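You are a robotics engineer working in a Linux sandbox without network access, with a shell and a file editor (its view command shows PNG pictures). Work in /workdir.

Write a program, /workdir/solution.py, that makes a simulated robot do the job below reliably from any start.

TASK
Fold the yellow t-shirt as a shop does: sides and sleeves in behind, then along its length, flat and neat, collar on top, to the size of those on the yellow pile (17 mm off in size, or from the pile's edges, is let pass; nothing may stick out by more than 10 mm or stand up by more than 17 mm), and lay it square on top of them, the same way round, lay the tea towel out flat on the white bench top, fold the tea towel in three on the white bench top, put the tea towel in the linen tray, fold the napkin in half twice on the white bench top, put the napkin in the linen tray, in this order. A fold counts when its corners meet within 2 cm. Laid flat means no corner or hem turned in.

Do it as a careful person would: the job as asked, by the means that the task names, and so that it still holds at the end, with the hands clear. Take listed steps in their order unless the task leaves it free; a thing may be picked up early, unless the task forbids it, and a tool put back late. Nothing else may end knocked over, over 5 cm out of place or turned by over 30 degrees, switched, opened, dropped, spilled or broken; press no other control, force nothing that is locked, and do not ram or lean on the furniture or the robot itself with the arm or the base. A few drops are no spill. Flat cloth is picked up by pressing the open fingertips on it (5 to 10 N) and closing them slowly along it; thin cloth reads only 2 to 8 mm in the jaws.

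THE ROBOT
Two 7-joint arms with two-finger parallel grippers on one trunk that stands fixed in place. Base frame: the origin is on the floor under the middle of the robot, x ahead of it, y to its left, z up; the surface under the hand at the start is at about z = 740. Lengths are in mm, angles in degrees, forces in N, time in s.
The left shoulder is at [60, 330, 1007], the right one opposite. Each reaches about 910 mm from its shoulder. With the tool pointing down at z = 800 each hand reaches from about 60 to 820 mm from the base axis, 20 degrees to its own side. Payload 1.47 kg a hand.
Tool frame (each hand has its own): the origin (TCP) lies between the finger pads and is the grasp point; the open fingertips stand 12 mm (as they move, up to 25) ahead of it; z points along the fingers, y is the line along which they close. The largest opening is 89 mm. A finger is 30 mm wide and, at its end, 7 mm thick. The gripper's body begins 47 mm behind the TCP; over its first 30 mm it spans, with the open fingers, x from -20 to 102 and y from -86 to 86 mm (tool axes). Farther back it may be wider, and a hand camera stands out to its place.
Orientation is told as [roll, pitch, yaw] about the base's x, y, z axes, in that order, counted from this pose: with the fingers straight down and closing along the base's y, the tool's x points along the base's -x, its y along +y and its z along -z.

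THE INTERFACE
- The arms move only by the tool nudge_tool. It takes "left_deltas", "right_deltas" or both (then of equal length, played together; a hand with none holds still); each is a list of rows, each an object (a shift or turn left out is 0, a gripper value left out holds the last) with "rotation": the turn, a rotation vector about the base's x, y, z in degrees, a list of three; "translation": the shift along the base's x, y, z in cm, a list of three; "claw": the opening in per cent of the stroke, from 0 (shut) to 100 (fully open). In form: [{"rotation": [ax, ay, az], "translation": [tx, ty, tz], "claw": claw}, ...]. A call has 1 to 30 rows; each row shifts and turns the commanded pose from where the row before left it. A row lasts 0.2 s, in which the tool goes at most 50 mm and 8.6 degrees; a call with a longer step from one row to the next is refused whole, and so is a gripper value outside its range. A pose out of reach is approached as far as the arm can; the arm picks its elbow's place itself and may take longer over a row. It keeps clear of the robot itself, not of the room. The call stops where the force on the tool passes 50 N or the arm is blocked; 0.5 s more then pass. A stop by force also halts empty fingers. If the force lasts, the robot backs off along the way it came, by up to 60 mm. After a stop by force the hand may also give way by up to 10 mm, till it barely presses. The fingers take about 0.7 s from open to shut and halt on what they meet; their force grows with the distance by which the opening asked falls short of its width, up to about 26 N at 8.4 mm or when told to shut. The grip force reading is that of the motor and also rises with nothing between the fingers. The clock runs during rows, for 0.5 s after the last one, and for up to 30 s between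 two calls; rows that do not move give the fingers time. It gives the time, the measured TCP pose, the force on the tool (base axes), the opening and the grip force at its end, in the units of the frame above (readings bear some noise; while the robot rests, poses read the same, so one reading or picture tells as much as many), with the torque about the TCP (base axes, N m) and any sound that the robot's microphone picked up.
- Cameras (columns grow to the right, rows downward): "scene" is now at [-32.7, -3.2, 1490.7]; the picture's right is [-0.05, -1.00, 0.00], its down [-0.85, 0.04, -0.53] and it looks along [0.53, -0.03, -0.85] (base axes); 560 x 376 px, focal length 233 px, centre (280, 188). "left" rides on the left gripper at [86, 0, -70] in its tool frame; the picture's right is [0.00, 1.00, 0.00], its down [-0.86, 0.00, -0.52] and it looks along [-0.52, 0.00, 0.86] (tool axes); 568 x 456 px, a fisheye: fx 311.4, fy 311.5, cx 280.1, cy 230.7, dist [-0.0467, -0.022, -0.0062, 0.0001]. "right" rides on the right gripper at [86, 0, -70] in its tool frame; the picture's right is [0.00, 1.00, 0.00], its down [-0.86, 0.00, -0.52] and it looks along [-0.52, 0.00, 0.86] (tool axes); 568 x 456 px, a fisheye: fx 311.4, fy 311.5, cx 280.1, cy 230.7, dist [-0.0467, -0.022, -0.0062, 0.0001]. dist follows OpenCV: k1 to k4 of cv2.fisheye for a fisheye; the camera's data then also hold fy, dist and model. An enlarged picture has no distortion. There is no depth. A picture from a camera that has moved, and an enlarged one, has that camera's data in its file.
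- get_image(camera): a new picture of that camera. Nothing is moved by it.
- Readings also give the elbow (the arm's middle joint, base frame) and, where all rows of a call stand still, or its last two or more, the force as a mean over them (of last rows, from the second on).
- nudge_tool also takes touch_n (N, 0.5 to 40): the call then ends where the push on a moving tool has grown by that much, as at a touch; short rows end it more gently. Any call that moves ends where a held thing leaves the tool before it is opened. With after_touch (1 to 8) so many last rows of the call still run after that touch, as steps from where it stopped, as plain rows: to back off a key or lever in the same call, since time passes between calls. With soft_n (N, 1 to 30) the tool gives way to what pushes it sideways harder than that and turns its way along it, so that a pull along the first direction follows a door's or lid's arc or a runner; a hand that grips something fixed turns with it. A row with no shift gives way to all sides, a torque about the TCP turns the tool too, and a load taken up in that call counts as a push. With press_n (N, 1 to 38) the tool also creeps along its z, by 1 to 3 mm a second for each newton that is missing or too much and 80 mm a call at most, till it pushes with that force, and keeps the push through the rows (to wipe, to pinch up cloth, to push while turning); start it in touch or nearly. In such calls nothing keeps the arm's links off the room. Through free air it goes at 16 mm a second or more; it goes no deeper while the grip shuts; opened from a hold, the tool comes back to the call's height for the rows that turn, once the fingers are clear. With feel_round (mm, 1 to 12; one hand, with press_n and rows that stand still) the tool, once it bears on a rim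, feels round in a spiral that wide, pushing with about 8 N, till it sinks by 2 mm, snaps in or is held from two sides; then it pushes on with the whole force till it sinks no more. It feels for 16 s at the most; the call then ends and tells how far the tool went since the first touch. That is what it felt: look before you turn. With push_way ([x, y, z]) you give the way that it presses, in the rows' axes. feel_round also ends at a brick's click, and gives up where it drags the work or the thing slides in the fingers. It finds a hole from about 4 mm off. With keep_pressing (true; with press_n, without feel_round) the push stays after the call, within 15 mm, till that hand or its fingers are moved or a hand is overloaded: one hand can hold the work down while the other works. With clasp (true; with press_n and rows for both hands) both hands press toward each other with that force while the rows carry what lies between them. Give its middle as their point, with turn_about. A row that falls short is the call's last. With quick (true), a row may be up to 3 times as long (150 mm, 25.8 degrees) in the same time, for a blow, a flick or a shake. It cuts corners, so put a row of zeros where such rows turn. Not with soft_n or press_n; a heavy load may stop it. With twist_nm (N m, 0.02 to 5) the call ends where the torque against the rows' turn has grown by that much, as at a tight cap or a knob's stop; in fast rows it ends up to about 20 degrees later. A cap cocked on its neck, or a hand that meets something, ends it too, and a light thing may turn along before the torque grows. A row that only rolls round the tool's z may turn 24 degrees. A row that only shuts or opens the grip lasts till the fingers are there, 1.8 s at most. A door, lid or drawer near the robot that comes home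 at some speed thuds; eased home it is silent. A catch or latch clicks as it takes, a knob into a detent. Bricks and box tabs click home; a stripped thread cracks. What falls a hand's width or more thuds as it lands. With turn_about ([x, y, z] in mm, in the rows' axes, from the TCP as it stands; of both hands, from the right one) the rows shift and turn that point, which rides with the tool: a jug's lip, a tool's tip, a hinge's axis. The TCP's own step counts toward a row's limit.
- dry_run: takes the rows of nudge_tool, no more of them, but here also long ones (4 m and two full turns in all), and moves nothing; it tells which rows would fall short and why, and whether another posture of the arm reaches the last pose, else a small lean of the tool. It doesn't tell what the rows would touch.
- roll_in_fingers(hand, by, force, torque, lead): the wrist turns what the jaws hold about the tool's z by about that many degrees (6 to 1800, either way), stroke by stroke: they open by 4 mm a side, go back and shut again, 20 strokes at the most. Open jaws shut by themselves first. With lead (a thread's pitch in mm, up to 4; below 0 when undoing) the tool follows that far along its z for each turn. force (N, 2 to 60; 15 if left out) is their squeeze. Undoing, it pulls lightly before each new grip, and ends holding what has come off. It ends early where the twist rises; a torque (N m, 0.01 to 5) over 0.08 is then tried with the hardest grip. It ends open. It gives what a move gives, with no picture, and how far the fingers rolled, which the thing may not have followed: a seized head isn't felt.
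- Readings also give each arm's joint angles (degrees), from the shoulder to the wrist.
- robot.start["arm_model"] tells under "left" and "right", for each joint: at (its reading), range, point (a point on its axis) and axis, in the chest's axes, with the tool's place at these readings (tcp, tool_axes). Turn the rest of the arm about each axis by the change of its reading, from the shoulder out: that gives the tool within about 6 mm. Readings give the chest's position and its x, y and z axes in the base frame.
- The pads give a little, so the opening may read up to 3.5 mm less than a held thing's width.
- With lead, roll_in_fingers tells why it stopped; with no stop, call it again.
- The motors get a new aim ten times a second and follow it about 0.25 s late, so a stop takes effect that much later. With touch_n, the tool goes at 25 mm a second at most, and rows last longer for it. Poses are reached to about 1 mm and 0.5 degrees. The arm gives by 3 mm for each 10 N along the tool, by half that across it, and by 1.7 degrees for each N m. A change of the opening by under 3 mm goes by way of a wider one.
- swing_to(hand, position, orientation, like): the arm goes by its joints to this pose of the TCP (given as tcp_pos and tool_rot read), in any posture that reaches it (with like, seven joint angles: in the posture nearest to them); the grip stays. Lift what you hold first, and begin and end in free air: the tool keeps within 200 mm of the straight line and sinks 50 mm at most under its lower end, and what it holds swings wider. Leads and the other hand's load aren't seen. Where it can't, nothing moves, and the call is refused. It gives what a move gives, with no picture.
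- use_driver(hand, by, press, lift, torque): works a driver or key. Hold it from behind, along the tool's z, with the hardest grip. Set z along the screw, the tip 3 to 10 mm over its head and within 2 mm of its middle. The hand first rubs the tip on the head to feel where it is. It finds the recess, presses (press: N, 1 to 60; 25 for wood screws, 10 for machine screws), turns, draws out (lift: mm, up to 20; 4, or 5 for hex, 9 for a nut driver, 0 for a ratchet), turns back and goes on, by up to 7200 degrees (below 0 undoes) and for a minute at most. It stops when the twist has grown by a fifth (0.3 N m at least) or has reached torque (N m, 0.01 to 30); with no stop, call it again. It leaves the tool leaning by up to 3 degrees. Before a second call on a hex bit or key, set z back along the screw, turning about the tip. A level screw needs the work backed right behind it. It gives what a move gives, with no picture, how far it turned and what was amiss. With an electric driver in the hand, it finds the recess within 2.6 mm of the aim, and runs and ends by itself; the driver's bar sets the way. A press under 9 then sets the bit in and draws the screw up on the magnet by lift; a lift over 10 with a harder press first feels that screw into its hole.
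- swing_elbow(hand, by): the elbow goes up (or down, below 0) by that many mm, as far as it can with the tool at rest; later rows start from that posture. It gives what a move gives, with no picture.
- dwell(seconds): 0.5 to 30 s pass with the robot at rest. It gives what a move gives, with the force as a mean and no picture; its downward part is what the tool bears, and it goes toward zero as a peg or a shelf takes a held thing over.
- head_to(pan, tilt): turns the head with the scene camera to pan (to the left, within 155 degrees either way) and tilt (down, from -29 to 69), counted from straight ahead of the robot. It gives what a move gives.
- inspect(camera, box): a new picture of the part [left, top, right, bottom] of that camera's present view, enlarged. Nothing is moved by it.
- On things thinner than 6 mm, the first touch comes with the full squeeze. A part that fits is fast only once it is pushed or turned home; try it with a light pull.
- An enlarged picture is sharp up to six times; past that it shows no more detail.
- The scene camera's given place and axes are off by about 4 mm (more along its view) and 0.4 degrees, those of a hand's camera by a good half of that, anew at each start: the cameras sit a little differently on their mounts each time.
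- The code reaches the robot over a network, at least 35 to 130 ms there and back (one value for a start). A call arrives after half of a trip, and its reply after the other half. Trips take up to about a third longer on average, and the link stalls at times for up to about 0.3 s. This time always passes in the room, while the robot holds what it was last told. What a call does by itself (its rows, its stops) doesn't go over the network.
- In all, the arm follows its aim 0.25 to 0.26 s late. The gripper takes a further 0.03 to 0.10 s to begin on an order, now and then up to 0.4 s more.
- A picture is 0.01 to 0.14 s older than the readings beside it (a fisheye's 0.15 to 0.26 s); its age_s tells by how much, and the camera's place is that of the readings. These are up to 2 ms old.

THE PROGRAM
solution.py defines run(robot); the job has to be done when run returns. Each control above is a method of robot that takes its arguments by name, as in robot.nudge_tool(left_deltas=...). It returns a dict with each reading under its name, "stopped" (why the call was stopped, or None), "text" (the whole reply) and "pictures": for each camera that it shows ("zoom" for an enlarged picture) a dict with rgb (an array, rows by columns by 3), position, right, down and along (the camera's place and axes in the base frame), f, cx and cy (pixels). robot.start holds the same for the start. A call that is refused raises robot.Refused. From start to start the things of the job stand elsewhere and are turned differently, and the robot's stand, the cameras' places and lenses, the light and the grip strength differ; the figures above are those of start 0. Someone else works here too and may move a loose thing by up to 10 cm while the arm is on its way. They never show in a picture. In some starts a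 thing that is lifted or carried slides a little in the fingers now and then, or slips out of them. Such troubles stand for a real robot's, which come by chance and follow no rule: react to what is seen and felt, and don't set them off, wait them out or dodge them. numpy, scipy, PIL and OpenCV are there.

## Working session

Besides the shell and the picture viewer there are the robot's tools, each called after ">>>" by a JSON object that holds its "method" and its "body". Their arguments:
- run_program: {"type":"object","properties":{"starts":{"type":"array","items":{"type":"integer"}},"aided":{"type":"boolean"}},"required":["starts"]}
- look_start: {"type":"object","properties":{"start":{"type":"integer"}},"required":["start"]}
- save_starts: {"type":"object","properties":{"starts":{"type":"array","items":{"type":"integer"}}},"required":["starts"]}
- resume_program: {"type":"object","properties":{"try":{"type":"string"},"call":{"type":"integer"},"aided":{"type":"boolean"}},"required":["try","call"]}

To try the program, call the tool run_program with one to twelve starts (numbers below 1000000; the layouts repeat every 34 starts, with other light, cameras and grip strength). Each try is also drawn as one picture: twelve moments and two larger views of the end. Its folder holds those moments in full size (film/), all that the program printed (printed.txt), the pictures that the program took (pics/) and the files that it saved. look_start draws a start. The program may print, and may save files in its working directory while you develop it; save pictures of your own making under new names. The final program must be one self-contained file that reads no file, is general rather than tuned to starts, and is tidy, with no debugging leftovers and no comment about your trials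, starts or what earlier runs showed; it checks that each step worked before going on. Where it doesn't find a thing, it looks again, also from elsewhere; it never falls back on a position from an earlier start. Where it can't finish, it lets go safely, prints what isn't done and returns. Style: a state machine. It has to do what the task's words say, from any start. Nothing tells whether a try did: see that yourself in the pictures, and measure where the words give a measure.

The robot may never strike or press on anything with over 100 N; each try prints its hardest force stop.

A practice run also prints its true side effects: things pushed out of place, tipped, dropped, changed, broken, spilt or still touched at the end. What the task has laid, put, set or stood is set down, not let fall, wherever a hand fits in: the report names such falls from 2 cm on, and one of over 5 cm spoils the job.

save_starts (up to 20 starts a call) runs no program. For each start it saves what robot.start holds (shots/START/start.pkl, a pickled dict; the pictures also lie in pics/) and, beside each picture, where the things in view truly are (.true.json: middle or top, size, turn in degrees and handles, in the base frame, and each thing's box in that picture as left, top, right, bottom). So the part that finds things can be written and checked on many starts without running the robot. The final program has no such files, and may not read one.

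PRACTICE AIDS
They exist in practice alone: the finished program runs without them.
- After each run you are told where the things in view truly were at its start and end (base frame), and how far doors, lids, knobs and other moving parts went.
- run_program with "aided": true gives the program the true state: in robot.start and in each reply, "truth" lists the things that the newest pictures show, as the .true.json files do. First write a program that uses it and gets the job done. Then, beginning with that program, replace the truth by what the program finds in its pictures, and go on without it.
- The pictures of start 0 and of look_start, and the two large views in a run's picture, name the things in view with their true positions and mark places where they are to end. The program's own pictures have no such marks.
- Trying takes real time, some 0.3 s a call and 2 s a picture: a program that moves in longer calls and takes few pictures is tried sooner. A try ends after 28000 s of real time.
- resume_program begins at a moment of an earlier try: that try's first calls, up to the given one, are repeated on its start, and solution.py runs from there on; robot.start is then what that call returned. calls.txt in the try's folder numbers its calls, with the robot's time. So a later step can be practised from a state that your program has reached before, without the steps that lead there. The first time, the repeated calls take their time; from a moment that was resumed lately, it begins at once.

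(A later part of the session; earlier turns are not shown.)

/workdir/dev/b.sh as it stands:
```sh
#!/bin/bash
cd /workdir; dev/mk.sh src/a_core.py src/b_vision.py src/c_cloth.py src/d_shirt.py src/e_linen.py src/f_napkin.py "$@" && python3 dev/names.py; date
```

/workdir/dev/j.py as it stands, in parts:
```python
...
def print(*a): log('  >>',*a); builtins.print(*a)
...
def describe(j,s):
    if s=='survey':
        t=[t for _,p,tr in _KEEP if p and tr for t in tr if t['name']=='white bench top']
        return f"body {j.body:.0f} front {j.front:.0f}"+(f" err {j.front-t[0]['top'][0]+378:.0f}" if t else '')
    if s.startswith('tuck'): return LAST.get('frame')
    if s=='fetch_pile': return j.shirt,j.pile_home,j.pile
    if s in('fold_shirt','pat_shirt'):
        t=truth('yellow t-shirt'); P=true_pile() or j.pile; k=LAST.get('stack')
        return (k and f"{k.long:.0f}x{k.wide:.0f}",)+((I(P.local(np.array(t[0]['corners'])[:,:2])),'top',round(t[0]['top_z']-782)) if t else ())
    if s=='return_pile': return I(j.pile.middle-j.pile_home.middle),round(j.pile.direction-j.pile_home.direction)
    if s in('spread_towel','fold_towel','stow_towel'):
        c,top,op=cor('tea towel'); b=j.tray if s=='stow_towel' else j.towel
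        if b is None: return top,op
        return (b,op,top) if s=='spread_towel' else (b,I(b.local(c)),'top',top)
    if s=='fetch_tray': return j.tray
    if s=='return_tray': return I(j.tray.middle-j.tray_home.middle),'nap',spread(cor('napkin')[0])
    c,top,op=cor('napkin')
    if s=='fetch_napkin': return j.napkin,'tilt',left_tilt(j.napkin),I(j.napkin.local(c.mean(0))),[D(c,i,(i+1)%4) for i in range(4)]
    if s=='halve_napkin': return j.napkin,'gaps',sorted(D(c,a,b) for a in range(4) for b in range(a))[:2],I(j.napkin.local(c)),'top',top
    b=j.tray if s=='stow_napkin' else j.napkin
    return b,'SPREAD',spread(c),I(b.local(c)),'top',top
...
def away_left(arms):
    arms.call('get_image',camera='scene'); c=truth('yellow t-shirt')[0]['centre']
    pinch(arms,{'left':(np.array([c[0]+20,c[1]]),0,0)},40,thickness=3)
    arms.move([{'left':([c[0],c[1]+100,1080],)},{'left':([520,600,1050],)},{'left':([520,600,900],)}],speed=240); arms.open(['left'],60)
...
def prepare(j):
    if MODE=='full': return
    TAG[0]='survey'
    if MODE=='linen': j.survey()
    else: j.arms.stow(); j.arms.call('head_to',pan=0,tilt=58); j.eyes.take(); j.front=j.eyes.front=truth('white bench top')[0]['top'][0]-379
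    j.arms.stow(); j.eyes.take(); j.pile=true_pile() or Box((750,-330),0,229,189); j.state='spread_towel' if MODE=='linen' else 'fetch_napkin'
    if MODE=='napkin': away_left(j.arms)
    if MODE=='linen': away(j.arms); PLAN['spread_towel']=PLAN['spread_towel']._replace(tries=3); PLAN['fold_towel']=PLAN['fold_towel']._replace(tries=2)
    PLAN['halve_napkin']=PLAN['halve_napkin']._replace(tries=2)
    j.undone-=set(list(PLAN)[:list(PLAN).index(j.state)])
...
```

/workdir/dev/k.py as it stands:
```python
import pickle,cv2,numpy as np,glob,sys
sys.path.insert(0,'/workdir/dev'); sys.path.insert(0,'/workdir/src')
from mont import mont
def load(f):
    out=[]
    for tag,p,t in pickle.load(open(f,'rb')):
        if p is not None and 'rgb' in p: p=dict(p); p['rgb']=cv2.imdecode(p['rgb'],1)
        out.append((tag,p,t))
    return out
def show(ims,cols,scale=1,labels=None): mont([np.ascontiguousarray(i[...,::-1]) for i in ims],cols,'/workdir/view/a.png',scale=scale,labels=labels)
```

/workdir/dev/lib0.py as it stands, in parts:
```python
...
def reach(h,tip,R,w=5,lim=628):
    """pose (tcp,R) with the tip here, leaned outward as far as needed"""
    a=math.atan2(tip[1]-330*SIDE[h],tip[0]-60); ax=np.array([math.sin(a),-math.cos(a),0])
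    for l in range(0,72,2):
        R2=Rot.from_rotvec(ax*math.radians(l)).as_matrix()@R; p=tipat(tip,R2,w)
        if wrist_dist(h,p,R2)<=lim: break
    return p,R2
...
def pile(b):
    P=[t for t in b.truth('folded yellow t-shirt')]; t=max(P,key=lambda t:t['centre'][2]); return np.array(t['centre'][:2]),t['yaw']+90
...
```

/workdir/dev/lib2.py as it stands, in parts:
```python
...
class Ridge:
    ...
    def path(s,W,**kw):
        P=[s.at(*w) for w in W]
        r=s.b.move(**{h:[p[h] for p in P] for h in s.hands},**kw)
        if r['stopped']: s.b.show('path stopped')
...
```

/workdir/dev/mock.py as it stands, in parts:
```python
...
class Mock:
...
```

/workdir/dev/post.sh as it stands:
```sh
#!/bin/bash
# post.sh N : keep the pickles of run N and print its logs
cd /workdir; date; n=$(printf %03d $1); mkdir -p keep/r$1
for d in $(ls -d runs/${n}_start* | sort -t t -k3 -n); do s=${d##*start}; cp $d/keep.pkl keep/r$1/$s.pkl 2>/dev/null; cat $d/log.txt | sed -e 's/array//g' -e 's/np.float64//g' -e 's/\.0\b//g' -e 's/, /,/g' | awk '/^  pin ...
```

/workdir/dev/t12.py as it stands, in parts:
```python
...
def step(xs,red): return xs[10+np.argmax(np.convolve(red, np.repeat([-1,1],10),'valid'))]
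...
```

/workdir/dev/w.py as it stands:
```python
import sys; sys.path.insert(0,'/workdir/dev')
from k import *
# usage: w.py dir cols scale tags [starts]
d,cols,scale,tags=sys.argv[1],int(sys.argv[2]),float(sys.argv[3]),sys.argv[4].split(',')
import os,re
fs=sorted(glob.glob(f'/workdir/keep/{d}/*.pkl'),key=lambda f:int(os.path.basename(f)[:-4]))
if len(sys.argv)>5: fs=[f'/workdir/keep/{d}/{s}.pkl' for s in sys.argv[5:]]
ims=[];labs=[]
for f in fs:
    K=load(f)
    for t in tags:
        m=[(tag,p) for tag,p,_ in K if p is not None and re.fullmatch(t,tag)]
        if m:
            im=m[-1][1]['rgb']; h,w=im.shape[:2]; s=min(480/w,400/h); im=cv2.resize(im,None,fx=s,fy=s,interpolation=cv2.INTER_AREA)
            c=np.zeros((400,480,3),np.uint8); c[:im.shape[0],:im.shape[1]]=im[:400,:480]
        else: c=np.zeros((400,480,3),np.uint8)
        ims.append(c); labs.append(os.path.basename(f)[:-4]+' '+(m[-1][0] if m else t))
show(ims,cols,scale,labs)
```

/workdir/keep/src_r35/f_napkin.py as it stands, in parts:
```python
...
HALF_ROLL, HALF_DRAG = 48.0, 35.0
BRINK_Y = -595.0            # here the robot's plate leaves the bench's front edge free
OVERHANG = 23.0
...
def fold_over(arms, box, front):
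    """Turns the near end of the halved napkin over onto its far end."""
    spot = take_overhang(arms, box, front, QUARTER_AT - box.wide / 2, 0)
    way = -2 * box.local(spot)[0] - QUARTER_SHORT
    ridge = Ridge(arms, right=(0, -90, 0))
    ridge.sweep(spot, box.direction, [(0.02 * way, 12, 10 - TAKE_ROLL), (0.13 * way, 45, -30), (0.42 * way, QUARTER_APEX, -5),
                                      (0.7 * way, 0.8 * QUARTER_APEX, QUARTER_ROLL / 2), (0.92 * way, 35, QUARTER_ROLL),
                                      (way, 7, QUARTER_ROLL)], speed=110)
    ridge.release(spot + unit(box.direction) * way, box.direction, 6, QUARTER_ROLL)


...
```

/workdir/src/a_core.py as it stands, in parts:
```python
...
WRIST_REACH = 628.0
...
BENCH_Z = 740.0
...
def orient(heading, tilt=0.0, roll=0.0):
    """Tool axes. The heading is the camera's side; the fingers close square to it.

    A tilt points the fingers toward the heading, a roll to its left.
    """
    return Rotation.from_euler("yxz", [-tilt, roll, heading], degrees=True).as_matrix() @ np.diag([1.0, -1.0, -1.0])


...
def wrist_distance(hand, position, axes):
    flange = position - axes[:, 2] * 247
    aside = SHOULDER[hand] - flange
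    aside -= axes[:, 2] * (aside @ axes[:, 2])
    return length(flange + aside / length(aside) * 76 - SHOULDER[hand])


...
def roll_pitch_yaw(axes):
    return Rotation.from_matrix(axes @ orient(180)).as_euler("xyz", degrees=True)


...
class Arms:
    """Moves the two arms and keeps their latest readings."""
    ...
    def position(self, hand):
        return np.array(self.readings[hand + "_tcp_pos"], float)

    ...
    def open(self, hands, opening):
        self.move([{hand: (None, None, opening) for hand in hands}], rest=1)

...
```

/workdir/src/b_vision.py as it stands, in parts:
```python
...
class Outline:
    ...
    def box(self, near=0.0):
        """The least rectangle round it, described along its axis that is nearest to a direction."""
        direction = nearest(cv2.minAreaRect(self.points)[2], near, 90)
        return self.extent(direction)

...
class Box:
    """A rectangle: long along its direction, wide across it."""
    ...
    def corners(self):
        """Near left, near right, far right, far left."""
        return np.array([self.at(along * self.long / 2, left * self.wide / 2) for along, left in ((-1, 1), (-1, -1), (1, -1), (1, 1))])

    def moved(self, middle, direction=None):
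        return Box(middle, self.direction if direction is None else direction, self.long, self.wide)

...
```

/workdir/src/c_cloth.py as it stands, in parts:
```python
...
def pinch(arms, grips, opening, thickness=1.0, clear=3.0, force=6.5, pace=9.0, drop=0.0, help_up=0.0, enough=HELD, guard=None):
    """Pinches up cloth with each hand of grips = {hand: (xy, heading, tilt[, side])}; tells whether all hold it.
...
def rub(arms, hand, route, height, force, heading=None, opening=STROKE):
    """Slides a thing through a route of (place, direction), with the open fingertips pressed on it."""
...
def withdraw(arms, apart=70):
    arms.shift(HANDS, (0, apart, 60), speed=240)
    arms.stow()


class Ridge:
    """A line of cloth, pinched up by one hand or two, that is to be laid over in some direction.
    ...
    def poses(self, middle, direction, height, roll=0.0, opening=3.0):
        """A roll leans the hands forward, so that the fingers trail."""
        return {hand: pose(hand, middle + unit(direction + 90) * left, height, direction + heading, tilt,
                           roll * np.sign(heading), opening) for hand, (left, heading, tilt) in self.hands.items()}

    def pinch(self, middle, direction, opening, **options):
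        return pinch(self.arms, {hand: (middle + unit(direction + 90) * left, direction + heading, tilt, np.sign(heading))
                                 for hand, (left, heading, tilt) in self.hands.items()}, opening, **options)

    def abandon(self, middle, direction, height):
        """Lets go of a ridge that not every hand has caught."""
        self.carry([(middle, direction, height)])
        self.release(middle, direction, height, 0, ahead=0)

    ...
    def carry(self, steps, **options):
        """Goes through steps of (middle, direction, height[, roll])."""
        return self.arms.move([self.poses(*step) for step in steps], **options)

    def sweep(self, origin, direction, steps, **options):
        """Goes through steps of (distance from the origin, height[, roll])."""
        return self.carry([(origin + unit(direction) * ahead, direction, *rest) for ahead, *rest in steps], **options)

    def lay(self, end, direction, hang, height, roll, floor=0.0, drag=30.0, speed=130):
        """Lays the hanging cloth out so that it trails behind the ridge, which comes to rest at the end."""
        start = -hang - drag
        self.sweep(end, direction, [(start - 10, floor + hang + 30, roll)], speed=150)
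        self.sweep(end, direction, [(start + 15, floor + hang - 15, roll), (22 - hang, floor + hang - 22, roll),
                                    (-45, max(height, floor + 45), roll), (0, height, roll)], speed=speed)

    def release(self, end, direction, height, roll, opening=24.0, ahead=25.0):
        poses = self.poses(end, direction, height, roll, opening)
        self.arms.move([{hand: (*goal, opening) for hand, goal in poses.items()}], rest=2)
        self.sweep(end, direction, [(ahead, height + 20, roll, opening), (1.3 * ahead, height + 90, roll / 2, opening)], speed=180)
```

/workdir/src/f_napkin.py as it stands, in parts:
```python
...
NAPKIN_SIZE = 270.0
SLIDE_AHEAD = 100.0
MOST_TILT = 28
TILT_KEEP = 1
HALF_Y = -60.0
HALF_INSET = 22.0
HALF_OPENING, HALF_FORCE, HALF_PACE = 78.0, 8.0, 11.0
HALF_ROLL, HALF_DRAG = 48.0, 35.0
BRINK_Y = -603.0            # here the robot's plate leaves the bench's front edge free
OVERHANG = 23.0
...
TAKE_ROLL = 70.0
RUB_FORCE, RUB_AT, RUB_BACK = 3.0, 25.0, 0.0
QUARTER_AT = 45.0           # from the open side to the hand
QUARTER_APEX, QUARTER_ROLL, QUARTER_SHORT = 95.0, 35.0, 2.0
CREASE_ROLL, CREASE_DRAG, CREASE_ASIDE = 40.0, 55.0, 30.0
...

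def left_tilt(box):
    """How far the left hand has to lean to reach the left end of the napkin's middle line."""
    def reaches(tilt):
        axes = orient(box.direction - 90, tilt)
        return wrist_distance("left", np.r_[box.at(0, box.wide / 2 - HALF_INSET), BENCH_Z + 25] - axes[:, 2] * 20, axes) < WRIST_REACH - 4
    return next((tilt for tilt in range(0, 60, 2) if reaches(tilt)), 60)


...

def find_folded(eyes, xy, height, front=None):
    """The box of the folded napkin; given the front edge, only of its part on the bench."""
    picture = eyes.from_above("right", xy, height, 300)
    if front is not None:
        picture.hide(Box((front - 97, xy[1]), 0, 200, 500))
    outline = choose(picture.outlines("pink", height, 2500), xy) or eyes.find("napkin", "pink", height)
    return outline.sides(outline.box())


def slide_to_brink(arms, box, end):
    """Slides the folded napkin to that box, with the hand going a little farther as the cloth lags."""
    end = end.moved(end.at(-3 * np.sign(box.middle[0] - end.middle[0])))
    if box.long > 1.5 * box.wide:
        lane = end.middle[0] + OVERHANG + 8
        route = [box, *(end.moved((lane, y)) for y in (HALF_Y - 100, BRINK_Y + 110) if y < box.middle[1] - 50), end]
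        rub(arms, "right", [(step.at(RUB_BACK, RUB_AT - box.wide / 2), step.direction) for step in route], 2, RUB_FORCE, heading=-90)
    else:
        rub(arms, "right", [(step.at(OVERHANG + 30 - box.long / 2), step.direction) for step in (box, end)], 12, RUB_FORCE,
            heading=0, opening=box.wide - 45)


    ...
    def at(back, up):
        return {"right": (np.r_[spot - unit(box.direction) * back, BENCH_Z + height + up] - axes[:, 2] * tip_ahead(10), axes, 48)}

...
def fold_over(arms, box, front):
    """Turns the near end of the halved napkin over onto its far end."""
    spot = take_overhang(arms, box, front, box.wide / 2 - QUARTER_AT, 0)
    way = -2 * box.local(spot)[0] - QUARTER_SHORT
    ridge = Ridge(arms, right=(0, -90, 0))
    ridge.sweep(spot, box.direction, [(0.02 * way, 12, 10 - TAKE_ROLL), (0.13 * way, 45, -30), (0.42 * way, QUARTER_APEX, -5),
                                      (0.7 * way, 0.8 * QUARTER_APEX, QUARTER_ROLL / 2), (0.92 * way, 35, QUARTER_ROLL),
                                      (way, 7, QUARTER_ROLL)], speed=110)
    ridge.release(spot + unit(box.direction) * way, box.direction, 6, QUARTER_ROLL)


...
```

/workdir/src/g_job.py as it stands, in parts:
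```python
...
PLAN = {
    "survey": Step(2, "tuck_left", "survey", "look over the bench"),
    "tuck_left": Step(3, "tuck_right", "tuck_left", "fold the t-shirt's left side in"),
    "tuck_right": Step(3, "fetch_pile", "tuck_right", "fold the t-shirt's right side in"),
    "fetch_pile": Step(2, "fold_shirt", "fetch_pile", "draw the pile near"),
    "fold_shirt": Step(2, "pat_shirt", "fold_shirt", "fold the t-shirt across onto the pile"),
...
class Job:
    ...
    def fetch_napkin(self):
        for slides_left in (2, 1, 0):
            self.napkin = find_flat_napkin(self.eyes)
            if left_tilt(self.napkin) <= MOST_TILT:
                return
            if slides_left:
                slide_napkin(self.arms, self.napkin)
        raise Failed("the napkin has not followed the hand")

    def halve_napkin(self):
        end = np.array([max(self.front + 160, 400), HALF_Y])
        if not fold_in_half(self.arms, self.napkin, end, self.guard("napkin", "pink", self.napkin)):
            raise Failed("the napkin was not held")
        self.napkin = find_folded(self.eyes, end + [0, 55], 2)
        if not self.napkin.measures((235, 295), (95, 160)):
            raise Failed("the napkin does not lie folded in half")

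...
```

```bash
cd /workdir; dev/post.sh 36 | sed -e 's/\[[0-9]*\/[0-9]*\] //' | grep -v ">>" | cut -c1-170; sed -n 22,30p runs/036_start0/calls.txt; python3 dev/w.py r36 6 0.65 'halve_napkin:r,quarter_napkin:r' 1 4 13 30 31 16
```

```text
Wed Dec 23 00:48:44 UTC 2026

L 0  p(l6.7 )
  fetch_n (387,-344) 16.7deg 266x267 tilt 0 [0,0] [271,269,266,270]
  halve_n (387,-344) 16.7deg 266x267 gaps [266,269] [[-135,135],[-134,-136],[135,-132],[135,134]] top 7
  fetch_n (387,-344) 16.7deg 266x268 tilt 0 [1,0] [271,269,266,270]
  halve_n (387,-344) 16.7deg 266x268 gaps [266,269] [[-135,134],[-133,-136],[136,-133],[135,134]] top 7

L 1 tilt_keep=0 rub_at=35 p(l4.1 )
  fetch_n (385,-474) 4.2deg 268x268 tilt 16 [-1,0] [270,270,270,270] p(l1.6 r2.3)
  halve_n (401,-15) -4.4deg 266x108 gaps [10,19] [[-134,48],[133,58],[131,48],[-136,29]] top 5
   brink (290,-592) 1.6deg 266x99 over 29 [[-116,54],[108,68],[126,43],[-131,16]]
  quarter_n (372,-587) 9.0deg 120x104 SPREAD 57 [[50,42],[44,61],[60,38],[57,5]] top 22

L 2 half_roll=35 p(l3.9 )
  fetch_n (364,-370) 16.3deg 266x266 tilt 0 [-1,-1] [270,270,270,270]
  halve_n (364,-370) 16.3deg 266x266 gaps [270,270] [[-136,134],[-136,-136],[133,-136],[134,133]] top 0
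  fetch_n (364,-370) 16.3deg 266x266 tilt 0 [-2,-2] [270,270,270,270]
  halve_n (364,-370) 16.3deg 266x266 gaps [270,270] [[-136,134],[-137,-136],[133,-137],[134,133]] top 0

L 4  p(l5 )
  fetch_n (413,-451) -2.1deg 271x271 tilt 16 [0,0] [270,270,270,270] p(l1.8 r1.6)
  SHORT halve_napkin proached as far as the arm can: row 1 (row 1: the arm would meet the other arm; short by 16 mm and 0 degrees) right_tcp_pos: [513.5,-103.1,793.6] rig
  SHORT halve_napkin proached as far as the arm can: row 1 (row 1: the arm would meet the other arm; short by 30 mm and 0 degrees) right_tcp_pos: [512.9,-102.4,823.2] rig
  halve_n (399,-19) -1.0deg 268x110 gaps [17,18] [[-133,54],[132,57],[133,40],[-135,36]] top 4
   brink (342,-603) 0.7deg 268x109 over 28 [[-127,56],[129,60],[135,39],[-133,35]]
  quarter_n (412,-602) 0.9deg 130x109 SPREAD 22 [[57,57],[61,59],[67,37],[60,37]] top 14

L 11 tilt_keep=0 p(l4.1 )
  fetch_n (387,-473) -1.9deg 270x270 tilt 18 [-1,0] [270,270,270,270] p(l0.1 r0) p(l1.9 r0.3) p(r0 )
  halve_n (387,-473) -1.9deg 270x270 gaps [98,134] [[-48,147],[-74,-112],[59,-129],[49,134]] top 15
  fetch_n (391,-465) -3.3deg 135x254 tilt 18 [-7,2] [260,134,263,98] p(l1.9 r1.7)
  STOP halve_napkin nudge_tool stopped in row 7 (right hand): the held thing left the tool; the commanded pose is now the measured one
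  halve_n (391,-465) -3.3deg 135x254 gaps [17,47] [[-156,396],[74,472],[76,519],[-141,389]] top 20

L 13 half_roll=35 p(l4.1 )
  fetch_n (436,-480) 6.2deg 271x270 tilt 22 [0,1] [271,271,271,271] p(l1.7 r1.6)
  SHORT halve_napkin proached as far as the arm can: row 1 (row 1: the arm would meet the other arm; short by 21 mm and 0 degrees) right_tcp_pos: [514.1,-100,794.1] right
  SHORT halve_napkin proached as far as the arm can: row 1 (row 1: the arm would meet the other arm; short by 30 mm and 0 degrees) right_tcp_pos: [513.8,-99.2,823.3] righ
  halve_n (400,-19) -1.7deg 267x115 gaps [14,23] [[-132,60],[135,57],[133,43],[-132,37]] top 14
   brink (342,-600) 1.5deg 267x115 over 28 [[-108,72],[121,63],[136,37],[-132,36]]
  quarter_n (411,-595) 4.1deg 131x119 SPREAD 45 [[45,65],[55,57],[71,29],[64,28]] top 32

L 16 tilt_keep=0 p(l3.7 )
  fetch_n (384,-493) 0.2deg 270x270 tilt 22 [1,0] [270,270,270,270] p(l1.8 r1.6)
  halve_n (398,-16) -1.4deg 267x100 gaps [14,16] [[-133,52],[127,60],[134,45],[-135,38]] top 16
   brink (295,-602) -2.5deg 267x103 over 24 [[-80,64],[97,73],[119,56],[-88,46]]
  quarter_n (295,-602) -2.5deg 267x103 SPREAD 208 [[-80,64],[97,72],[120,56],[-88,46]] top 32
   brink (295,-602) -2.5deg 267x103 over 24 [[-80,65],[97,73],[120,57],[-88,47]]
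  quarter_n (295,-602) -2.5deg 267x103 SPREAD 208 [[-80,65],[98,73],[120,57],[-88,47]] top 32
   brink (295,-603) -2.5deg 267x103 over 24 [[-80,65],[97,73],[119,57],[-89,47]]
  quarter_n (295,-603) -2.5deg 267x103 SPREAD 210 [[-80,65],[97,73],[120,57],[-90,47]] top 32

L 20  p(l4.1 )
  fetch_n (456,-398) -4.0deg 268x268 tilt 12 [0,0] [270,270,270,270]
  halve_n (456,-398) -4.0deg 268x268 gaps [270,270] [[-135,135],[-135,-135],[134,-135],[135,135]] top 0
  fetch_n (457,-398) -4.0deg 269x269 tilt 12 [-1,0] [270,270,270,270]
  halve_n (457,-398) -4.0deg 269x269 gaps [270,270] [[-135,135],[-136,-135],[134,-135],[134,135]] top 0

L 27 tilt_keep=0.5 p(l4 )
  fetch_n (388,-473) -5.6deg 270x270 tilt 20 [0,0] [270,270,270,270] p(l0.2 r0.1) p(l1.1 r0) p(r0 )
  halve_n (388,-473) -5.6deg 270x270 gaps [122,132] [[-75,145],[-57,-109],[75,-120],[47,142]] top 11
  fetch_n (390,-461) -0.7deg 136x257 tilt 16 [-3,3] [254,132,264,122] p(l2 r1.1)
  STOP halve_napkin nudge_tool stopped in row 7 (right hand): the held thing left the tool; the commanded pose is now the measured one
  halve_n (390,-461) -0.7deg 136x257 gaps [26,31] [[-144,399],[64,526],[91,511],[-120,408]] top 21

L 28 rub_at=35 p(l3.9 )
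  fetch_n (370,-380) -16.8deg 271x271 tilt 0 [0,0] [270,270,270,270]
  halve_n (370,-380) -16.8deg 271x271 gaps [270,270] [[-136,135],[-135,-135],[135,-134],[135,136]] top 0
  fetch_n (370,-380) -16.8deg 271x271 tilt 0 [0,0] [270,270,270,270]
  halve_n (370,-380) -16.8deg 271x271 gaps [270,270] [[-136,135],[-135,-135],[136,-134],[134,136]] top 0

L 30 tilt_keep=0.5 p(l4.1 )
  fetch_n (370,-483) -13.9deg 265x265 tilt 26 [-1,-1] [270,270,270,270] p(l1.7 r2.1)
  SHORT halve_napkin proached as far as the arm can: row 3 (row 3: the arm would meet the other arm; short by 14 mm and 5 degrees) right_tcp_pos: [510.9,-101.7,828.6] rig
  SHORT halve_napkin proached as far as the arm can: row 1 (row 1: the arm would meet the other arm; short by 28 mm and 0 degrees) right_tcp_pos: [510.1,-103.8,858.8] rig
  halve_n (402,-17) -3.0deg 266x105 gaps [10,30] [[-129,56],[135,54],[130,46],[-138,28]] top 17
   brink (289,-602) -0.2deg 266x104 over 30 [[-127,56],[138,53],[132,45],[-135,28]]
  quarter_n (360,-601) -4.6deg 129x113 SPREAD 25 [[56,54],[69,54],[68,41],[58,31]] top 18

L 31 tilt_keep=0 p(l4.7 )
  fetch_n (475,-366) -13.7deg 272x271 tilt 14 [-1,0] [270,270,270,270] p(l1.6 r1.4)
  halve_n (447,-17) -2.8deg 269x105 gaps [14,17] [[-134,49],[130,56],[132,42],[-135,32]] top 5
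   brink (390,-600) 3.0deg 269x105 over 30 [[-107,65],[110,66],[131,39],[-129,36]]
  quarter_n (461,-593) 5.0deg 128x111 SPREAD 37 [[41,62],[44,61],[64,33],[60,31]] top 29
22 41.9 s nudge_tool
23 43.7 s nudge_tool
24 45.0 s nudge_tool
25 45.8 s nudge_tool
26 46.7 s nudge_tool
27 50.1 s swing_to
28 52.8 s swing_to
29 52.9 s get_image
30 53.0 s inspect
```

View /workdir/view/a.png

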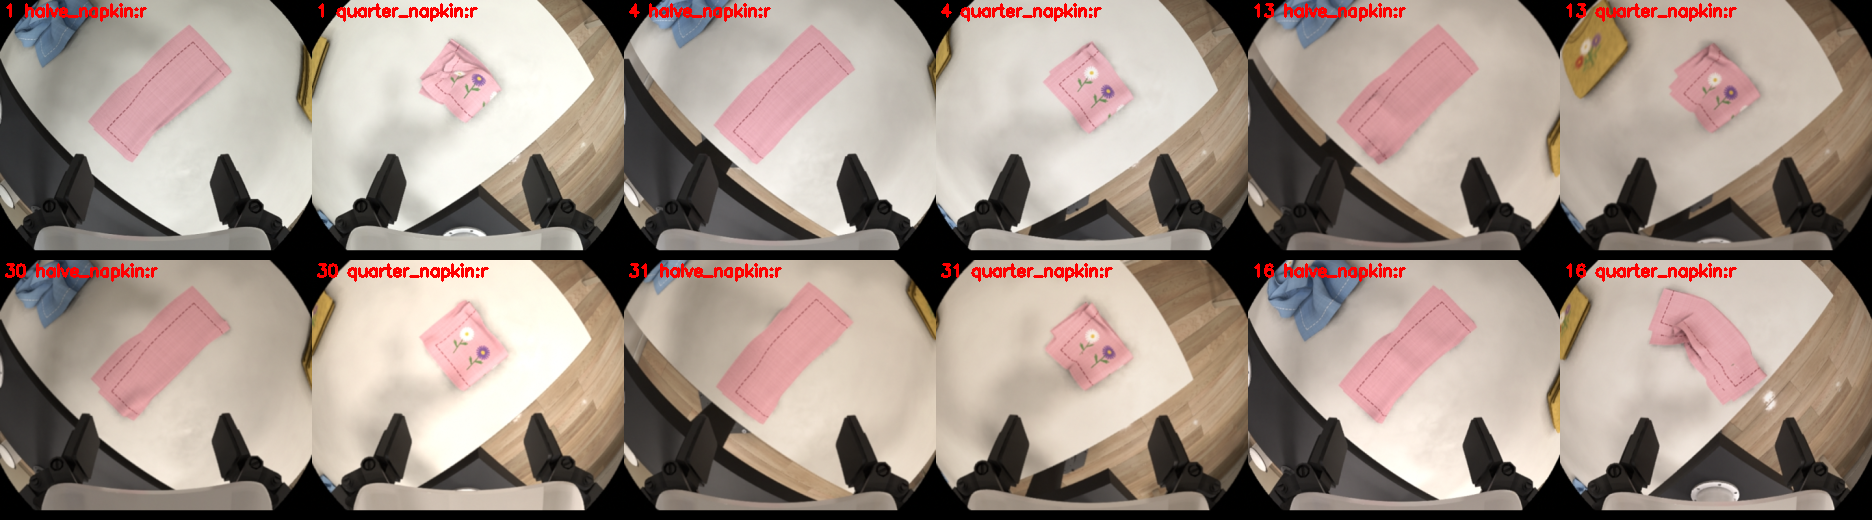

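```bash
cd /workdir; for n in 33 34 35; do echo "== $n"; grep -h -E "^L|halve|half|brink|quarter" runs/0${n}_start*/log.txt | grep -v -E ">>|STOP|SHORT" | sed -e 's/\[[0-9]*\/[0-9]*\] //' -e 's/, /,/g' | cut -c1-130 | head -60; done; python3 dev/w.py r35 6 0.65 'halve_napkin:r' 34 37 39 42 44 45 46 49 51 63
```

```text
== 33
L 0 {'op': 88}
L 1 {'op': 88,'pace': 16}
L 10 {'twist': 30}
L 12 {'shove': 1}
L 18 {'turn': 25}
L 2 {'op': 80,'pace': 12,'force': 8.5}
L 23 {'wait': 6}
L 3 {'pace': 16}
L 4 {'pace': 34}
L 5 {'off': 7}
L 7 {'off': 14}
L 9 {'op': 88,'force': 3.5,'pace': 12}
== 34
== 35
L 9 
  halve_n (344,-82) 1.3deg 266x122 gaps [6,22] top 13
   brink (298,-596) -0.3deg 266x121 over 22 [[-132,-57],[-132,-59],[134,-60],[125,-34]]
  quarter_n (370,-596) 0.3deg 130x123 SPREAD 27 [[62,-59],[62,-57],[66,-60],[52,-37]] top 20
   brink (226,-597) 1.8deg 130x119 over 26 [[60,-59],[60,-58],[64,-60],[52,-40]]
L 21 
  halve_n (314,-286) -3.0deg 285x308 gaps [267,269] top 0
  halve_n (315,-282) -3.0deg 285x301 gaps [267,269] top 0
L 11 third_apex=108 third_slope=0.8 edge_in=20 edge_op=78 crease_drag=75
  halve_n (324,-167) -1.3deg 255x78 gaps [69,88] top 7
   brink (281,-572) 6.6deg 255x98 over 27 [[-116,38],[-110,-57],[140,-46],[133,42]]
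  quarter_n (345,-565) 7.8deg 125x92 SPREAD 100 [[62,34],[46,-56],[75,-47],[69,41]] top 17
   brink (219,-596) 0.9deg 125x89 over 25 [[63,32],[44,-56],[75,-47],[70,40]]
L 8 third_apex=108 crease_roll=25
  halve_n (332,-244) 1.5deg 264x109 gaps [9,15] top 11
   brink (290,-593) 0.3deg 264x110 over 25 [[-128,-40],[-132,-49],[133,-60],[138,-45]]
  quarter_n (356,-591) 1.5deg 131x110 SPREAD 19 [[60,-43],[63,-52],[71,-59],[71,-48]] top 19
   brink (222,-592) 0.2deg 131x110 over 26 [[60,-43],[63,-52],[72,-59],[72,-48]]
L 18 
  halve_n (332,-129) 0.4deg 271x114 gaps [4,6] top 4
   brink (295,-593) -0.2deg 271x113 over 25 [[-135,-50],[-133,-55],[136,-56],[132,-59]]
  quarter_n (368,-595) -0.5deg 134x112 SPREAD 11 [[62,-50],[59,-49],[70,-52],[64,-57]] top 16
   brink (224,-597) 1.5deg 134x109 over 28 [[60,-50],[58,-49],[69,-53],[64,-58]]
L 18 
  halve_n (326,-273) -2.4deg 268x268 gaps [270,270] top 0
  halve_n (329,-240) 0.4deg 266x115 gaps [8,12] top 5
   brink (316,-630) 18.3deg 266x120 over -3 [[-125,-5],[-129,-12],[134,-59],[133,-26]]
  quarter_n (316,-630) 18.3deg 266x120 SPREAD 267 [[-125,-5],[-129,-12],[134,-59],[133,-26]] top 35
   brink (297,-599) 0.6deg 266x113 over 23 [[-125,-51],[-130,-53],[136,-56],[130,-34]]
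  quarter_n (382,-598) 4.7deg 107x101 SPREAD 22 [[36,-51],[41,-51],[53,-59],[46,-38]] top 19
   brink (209,-596) -4.1deg 107x110 over 31 [[34,-46],[41,-48],[57,-55],[50,-35]]
L 8 third_apex=108 crease_roll=25
  halve_n (316,-240) 2.7deg 268x112 gaps [4,14] top 8
   brink (285,-587) 3.6deg 268x112 over 30 [[-126,-56],[-130,-42],[135,-61],[136,-54]]
  quarter_n (357,-584) 5.4deg 135x113 SPREAD 24 [[56,-55],[54,-42],[71,-57],[68,-54]] top 21
   brink (224,-592) -1.0deg 135x111 over 25 [[56,-54],[55,-41],[72,-56],[69,-53]]
L 7 
  halve_n (327,-239) 0.4deg 268x113 gaps [1,8] top 6
   brink (290,-590) 3.6deg 268x114 over 28 [[-130,-56],[-135,-57],[133,-55],[124,-7]]
  quarter_n (358,-585) 5.5deg 131x112 SPREAD 46 [[56,-57],[62,-55],[67,-56],[58,-11]] top 25
   brink (221,-596) 0.8deg 131x110 over 28 [[57,-57],[61,-57],[67,-56],[59,-14]]
L 18 
  halve_n (335,-238) 2.0deg 270x110 gaps [6,7] top 5
   brink (296,-593) 1.7deg 270x108 over 26 [[-128,-49],[-131,-44],[136,-51],[131,-34]]
  quarter_n (367,-590) 6.0deg 133x111 SPREAD 21 [[44,-57],[51,-45],[65,-54],[58,-42]] top 25
   brink (230,-599) 1.6deg 133x105 over 24 [[42,-55],[49,-41],[63,-54],[56,-43]]
L 18 
  halve_n (321,-240) 1.2deg 269x114 gaps [6,10] top 11
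   brink (292,-590) 0.8deg 269x115 over 25 [[-128,-49],[-132,-54],[135,-61],[139,-50]]
  quarter_n (361,-591) 1.7deg 132x113 SPREAD 16 [[61,-46],[65,-52],[72,-57],[69,-50]] top 14
   brink (223,-595) 1.1deg 132x110 over 25 [[59,-46],[63,-53],[70,-58],[68,-51]]
L 33 
  halve_n (459,-209) 0.8deg 255x86 gaps [87,95] top 4
   brink (410,-585) 5.8deg 255x105 over 31 [[-126,52],[-117,-46],[134,-24],[125,60]]
  quarter_n (410,-585) 5.8deg 255x105 SPREAD 271 [[-130,56],[-122,-43],[127,-30],[121,53]] top 3
   brink (413,-595) -1.1deg 255x104 over 28 [[-127,51],[-113,-46],[134,-23],[125,60]]
  quarter_n (413,-595) -1.1deg 255x104 SPREAD 272 [[-121,55],[-110,-41],[138,-26],[131,58]] top 4
   brink (427,-593) -1.4deg 255x103 over 14 [[-129,51],[-114,-46],[133,-23],[123,60]]
  quarter_n (427,-593) -1.4deg 255x103 SPREAD 271 [[-128,51],[-114,-46],[133,-23],[123,60]] top 4
L 18 
```

View /workdir/view/a.png

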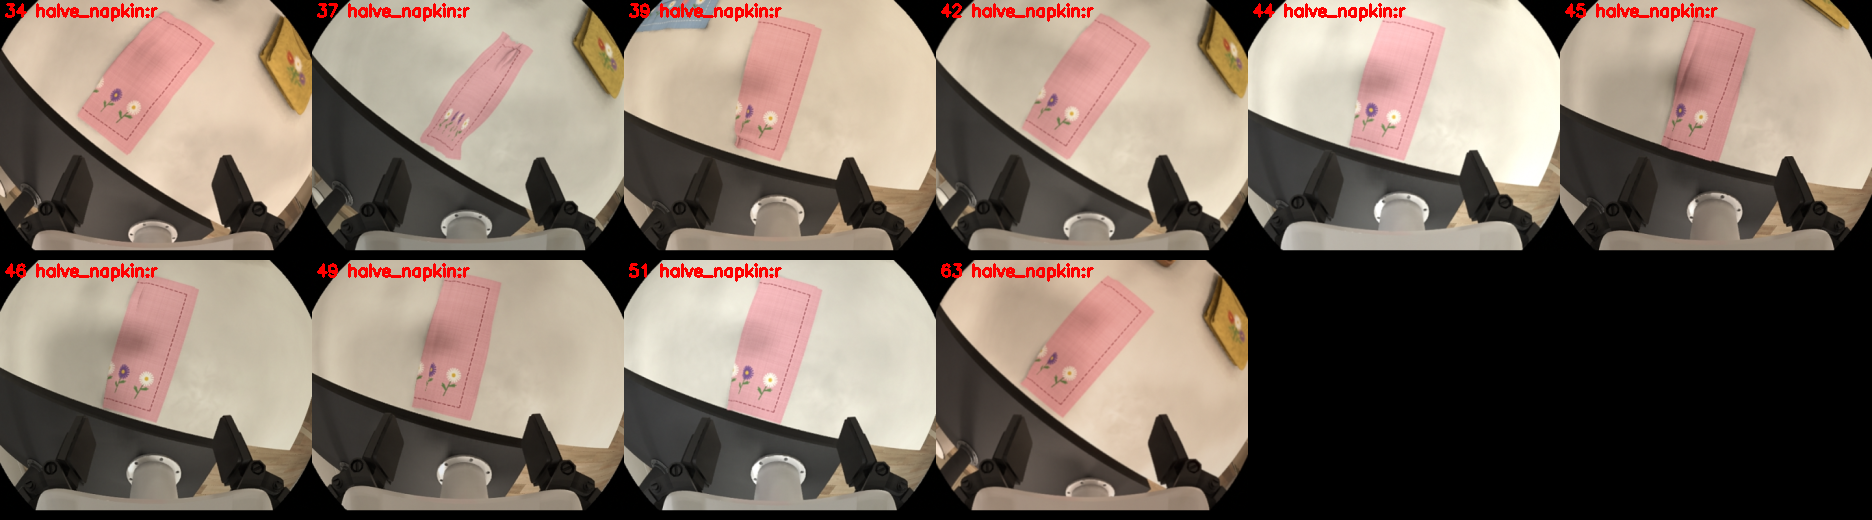

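```bash
cd /workdir; python3 - <<'E'
def sub(f,a,b):
    s=open(f).read(); assert a in s,(f,a); open(f,'w').write(s.replace(a,b))
s=open('src/f_napkin.py').read()
a=s.index('def left_tilt'); b=s.index('def find_folded')
s=s[:a]+'''def left_reaches(box, spare=0.0):
    """Tells whether the upright left hand reaches the left end of the napkin's middle line."""
    spot = np.r_[box.at(0, box.wide / 2 - HALF_INSET), BENCH_Z + 15]
    return wrist_distance("left", spot, orient(box.direction - 90)) < WRIST_REACH - spare


def slide_napkin(arms, box, front):
    """Slides the flat napkin into the left hand's reach."""
    back = max(0.0, box.corners()[:, 0].min() - front - 10)
    places = [box.moved(box.middle + [-min(back, 0.2 * way), way]) for way in range(20, 260, 10)]
    place = next((place for place in places if left_reaches(place, 12)), places[-1])
    rub(arms, "right", [(step.at(*SLIDE_AT), step.direction) for step in (box, place)], 0, 2.0, heading=-90)


def fold_in_half(arms, box, end, guard):
    """Lifts the napkin by its middle line, turns it and lays it down double, with the crease at the end and to the left."""
    grip, hang = box.wide / 2 - HALF_INSET, (box.long - HALF_OPENING) / 2 + HALF_MORE
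    ridge = Ridge(arms, right=(-grip, -90, 0), left=(grip, -90, 0))
    held = ridge.pinch(box.middle, box.direction, HALF_OPENING, force=HALF_FORCE, pace=HALF_PACE, help_up=45, guard=guard)
    if held:
        ridge.sweep(box.middle, box.direction, [(0, 50), (0, hang + 60)], speed=130)
        ridge = Ridge(arms, right=(-grip - HALF_TAUT, -90, 0), left=(grip + HALF_TAUT, -90, 0))
        start = end - [0, hang + HALF_DRAG]
        ridge.carry([(box.middle + (start - box.middle) * share, box.direction + (90 - box.direction) * share, hang + 60, HALF_ROLL * share)
                     for share in np.linspace(0.1, 1, 10)], speed=150)
        ridge.lay(end, 90, hang, 4, HALF_ROLL, drag=HALF_DRAG)
        held = ridge.held()
        ridge.release(end, 90, 3, HALF_ROLL)
    else:
        ridge.abandon(box.middle, box.direction, 4)
    withdraw(arms, apart=0)
    return held


'''+s[b:]
s=s.replace("SLIDE_AHEAD = 100.0\nMOST_TILT = 28\nTILT_KEEP = 1\nHALF_Y = -60.0\n","SLIDE_AT = (15.0, 100.0)\nHALF_Y = -300.0\nHALF_MORE, HALF_TAUT = 6.0, 0.5\n")
s=s.replace("""        lane = end.middle[0] + OVERHANG + 8
        route = [box, *(end.moved((lane, y)) for y in (HALF_Y - 100, BRINK_Y + 110) if y < box.middle[1] - 50), end]
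""","""        route = [box, end.moved((end.middle[0] + OVERHANG + 8, BRINK_Y + 80)), end] if box.middle[1] > BRINK_Y + 100 else [box, end]
""")
s=s.replace("front, box.wide / 2 - QUARTER_AT, 0)","front, QUARTER_AT - box.wide / 2, 0)").replace("95.0, 35.0, 2.0","95.0, 35.0, -1.0").replace("BRINK_Y = -603.0 ","BRINK_Y = -595.0 ").replace("3.0, 25.0, 0.0","3.0, 25.0, -8.0")
open('src/f_napkin.py','w').write(s)
sub('src/g_job.py',"if left_tilt(self.napkin) <= MOST_TILT:","if left_reaches(self.napkin):")
sub('src/g_job.py',"slide_napkin(self.arms, self.napkin)","slide_napkin(self.arms, self.napkin, self.front)")
sub('src/g_job.py',"end = np.array([max(self.front + 160, 400), HALF_Y])","end = np.array([max(self.front + 150, min(self.front + 185, self.pile.corners()[:, 0].min() - 160)), HALF_Y])")
sub('src/g_job.py',"end + [0, 55], 2)","end - [0, 55], 2)")
sub('dev/j.py',"'tilt',left_tilt(j.napkin),","")
sub('dev/j.py',"    if MODE=='napkin': away_left(j.arms)\n","")
sub('dev/j.py',"PLAN['halve_napkin']._replace(tries=2)","PLAN['halve_napkin']._replace(tries=1); PLAN['quarter_napkin']=PLAN['quarter_napkin']._replace(tries=1)")
E
cat > dev/t8.py <<'E'
import sys,pickle; sys.path.insert(0,'/workdir/dev')
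from mock import Mock
exec(''.join(open(f'/workdir/src/{n}.py').read() for n in('a_core','b_vision','c_cloth','d_shirt','e_linen','f_napkin')))
for HALF_Y in (-260,-300,-340):
  for front,p in ((187,Box((388,-344),17,270,270)),(187,Box((370,-380),-17,270,270)),(287,Box((454,-336),-13,270,270))):
    m=Mock(globals()); a=Arms(m); print(front,left_reaches(p))
    end=np.array([front+185,HALF_Y]); fold_in_half(a,p,end,None); b=Box(end-[0,55],0,270,110); e=b.moved((front-23+135,BRINK_Y)); slide_to_brink(a,b,e)
    fold_over(a,e,front)
  P=Ridge(a,left=(113,-90,0)).poses(end-[0,147],90,160,48)['left']; print(P[0].round(),roll_pitch_yaw(P[1]).round(),roll_pitch_yaw(orient(0,0,-48)).round())
slide_napkin(a,Box((380,-545),-13,270,270),187); print(a.position('right'))
E
python3 dev/t8.py
cat > dev/var.py <<'E'
MODE='napkin'; STOP_AFTER='quarter_napkin'
VARIANTS={0:dict(HALF_Y=-260),2:dict(HALF_Y=-300,RUB_BACK=0),28:dict(HALF_Y=-330),9:dict(HALF_Y=-300,HALF_MORE=16),10:dict(HALF_Y=-330,RUB_BACK=0,HALF_MORE=16),29:dict(HALF_Y=-300,HALF_TAUT=1.5),
 31:dict(HALF_Y=-260,HALF_MORE=16),1:dict(),4:dict(SLIDE_AT=(0,105),HALF_TAUT=1.5),11:dict(SLIDE_AT=(28,100),RUB_BACK=0),13:dict(HALF_Y=-260,HALF_MORE=16,HALF_TAUT=1.5),30:dict(SLIDE_AT=(15,112),RUB_AT=16)}
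E
dev/b.sh src/g_job.py dev/hook.py dev/j.py dev/var.py
```

```text
187 True
187 True
287 True
[ 359. -388.  923.] [ 48.   0. 180.] [ 48.   0. 180.]
187 True
187 True
287 True
[ 359. -428.  923.] [ 48.   0. 180.] [ 48.   0. 180.]
187 True
187 True
287 True
[ 359. -468.  923.] [  50.    1. -180.] [ 48.   0. 180.]
[ 396.01900749 -290.93725934  810.        ]
built
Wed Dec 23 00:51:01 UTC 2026
```

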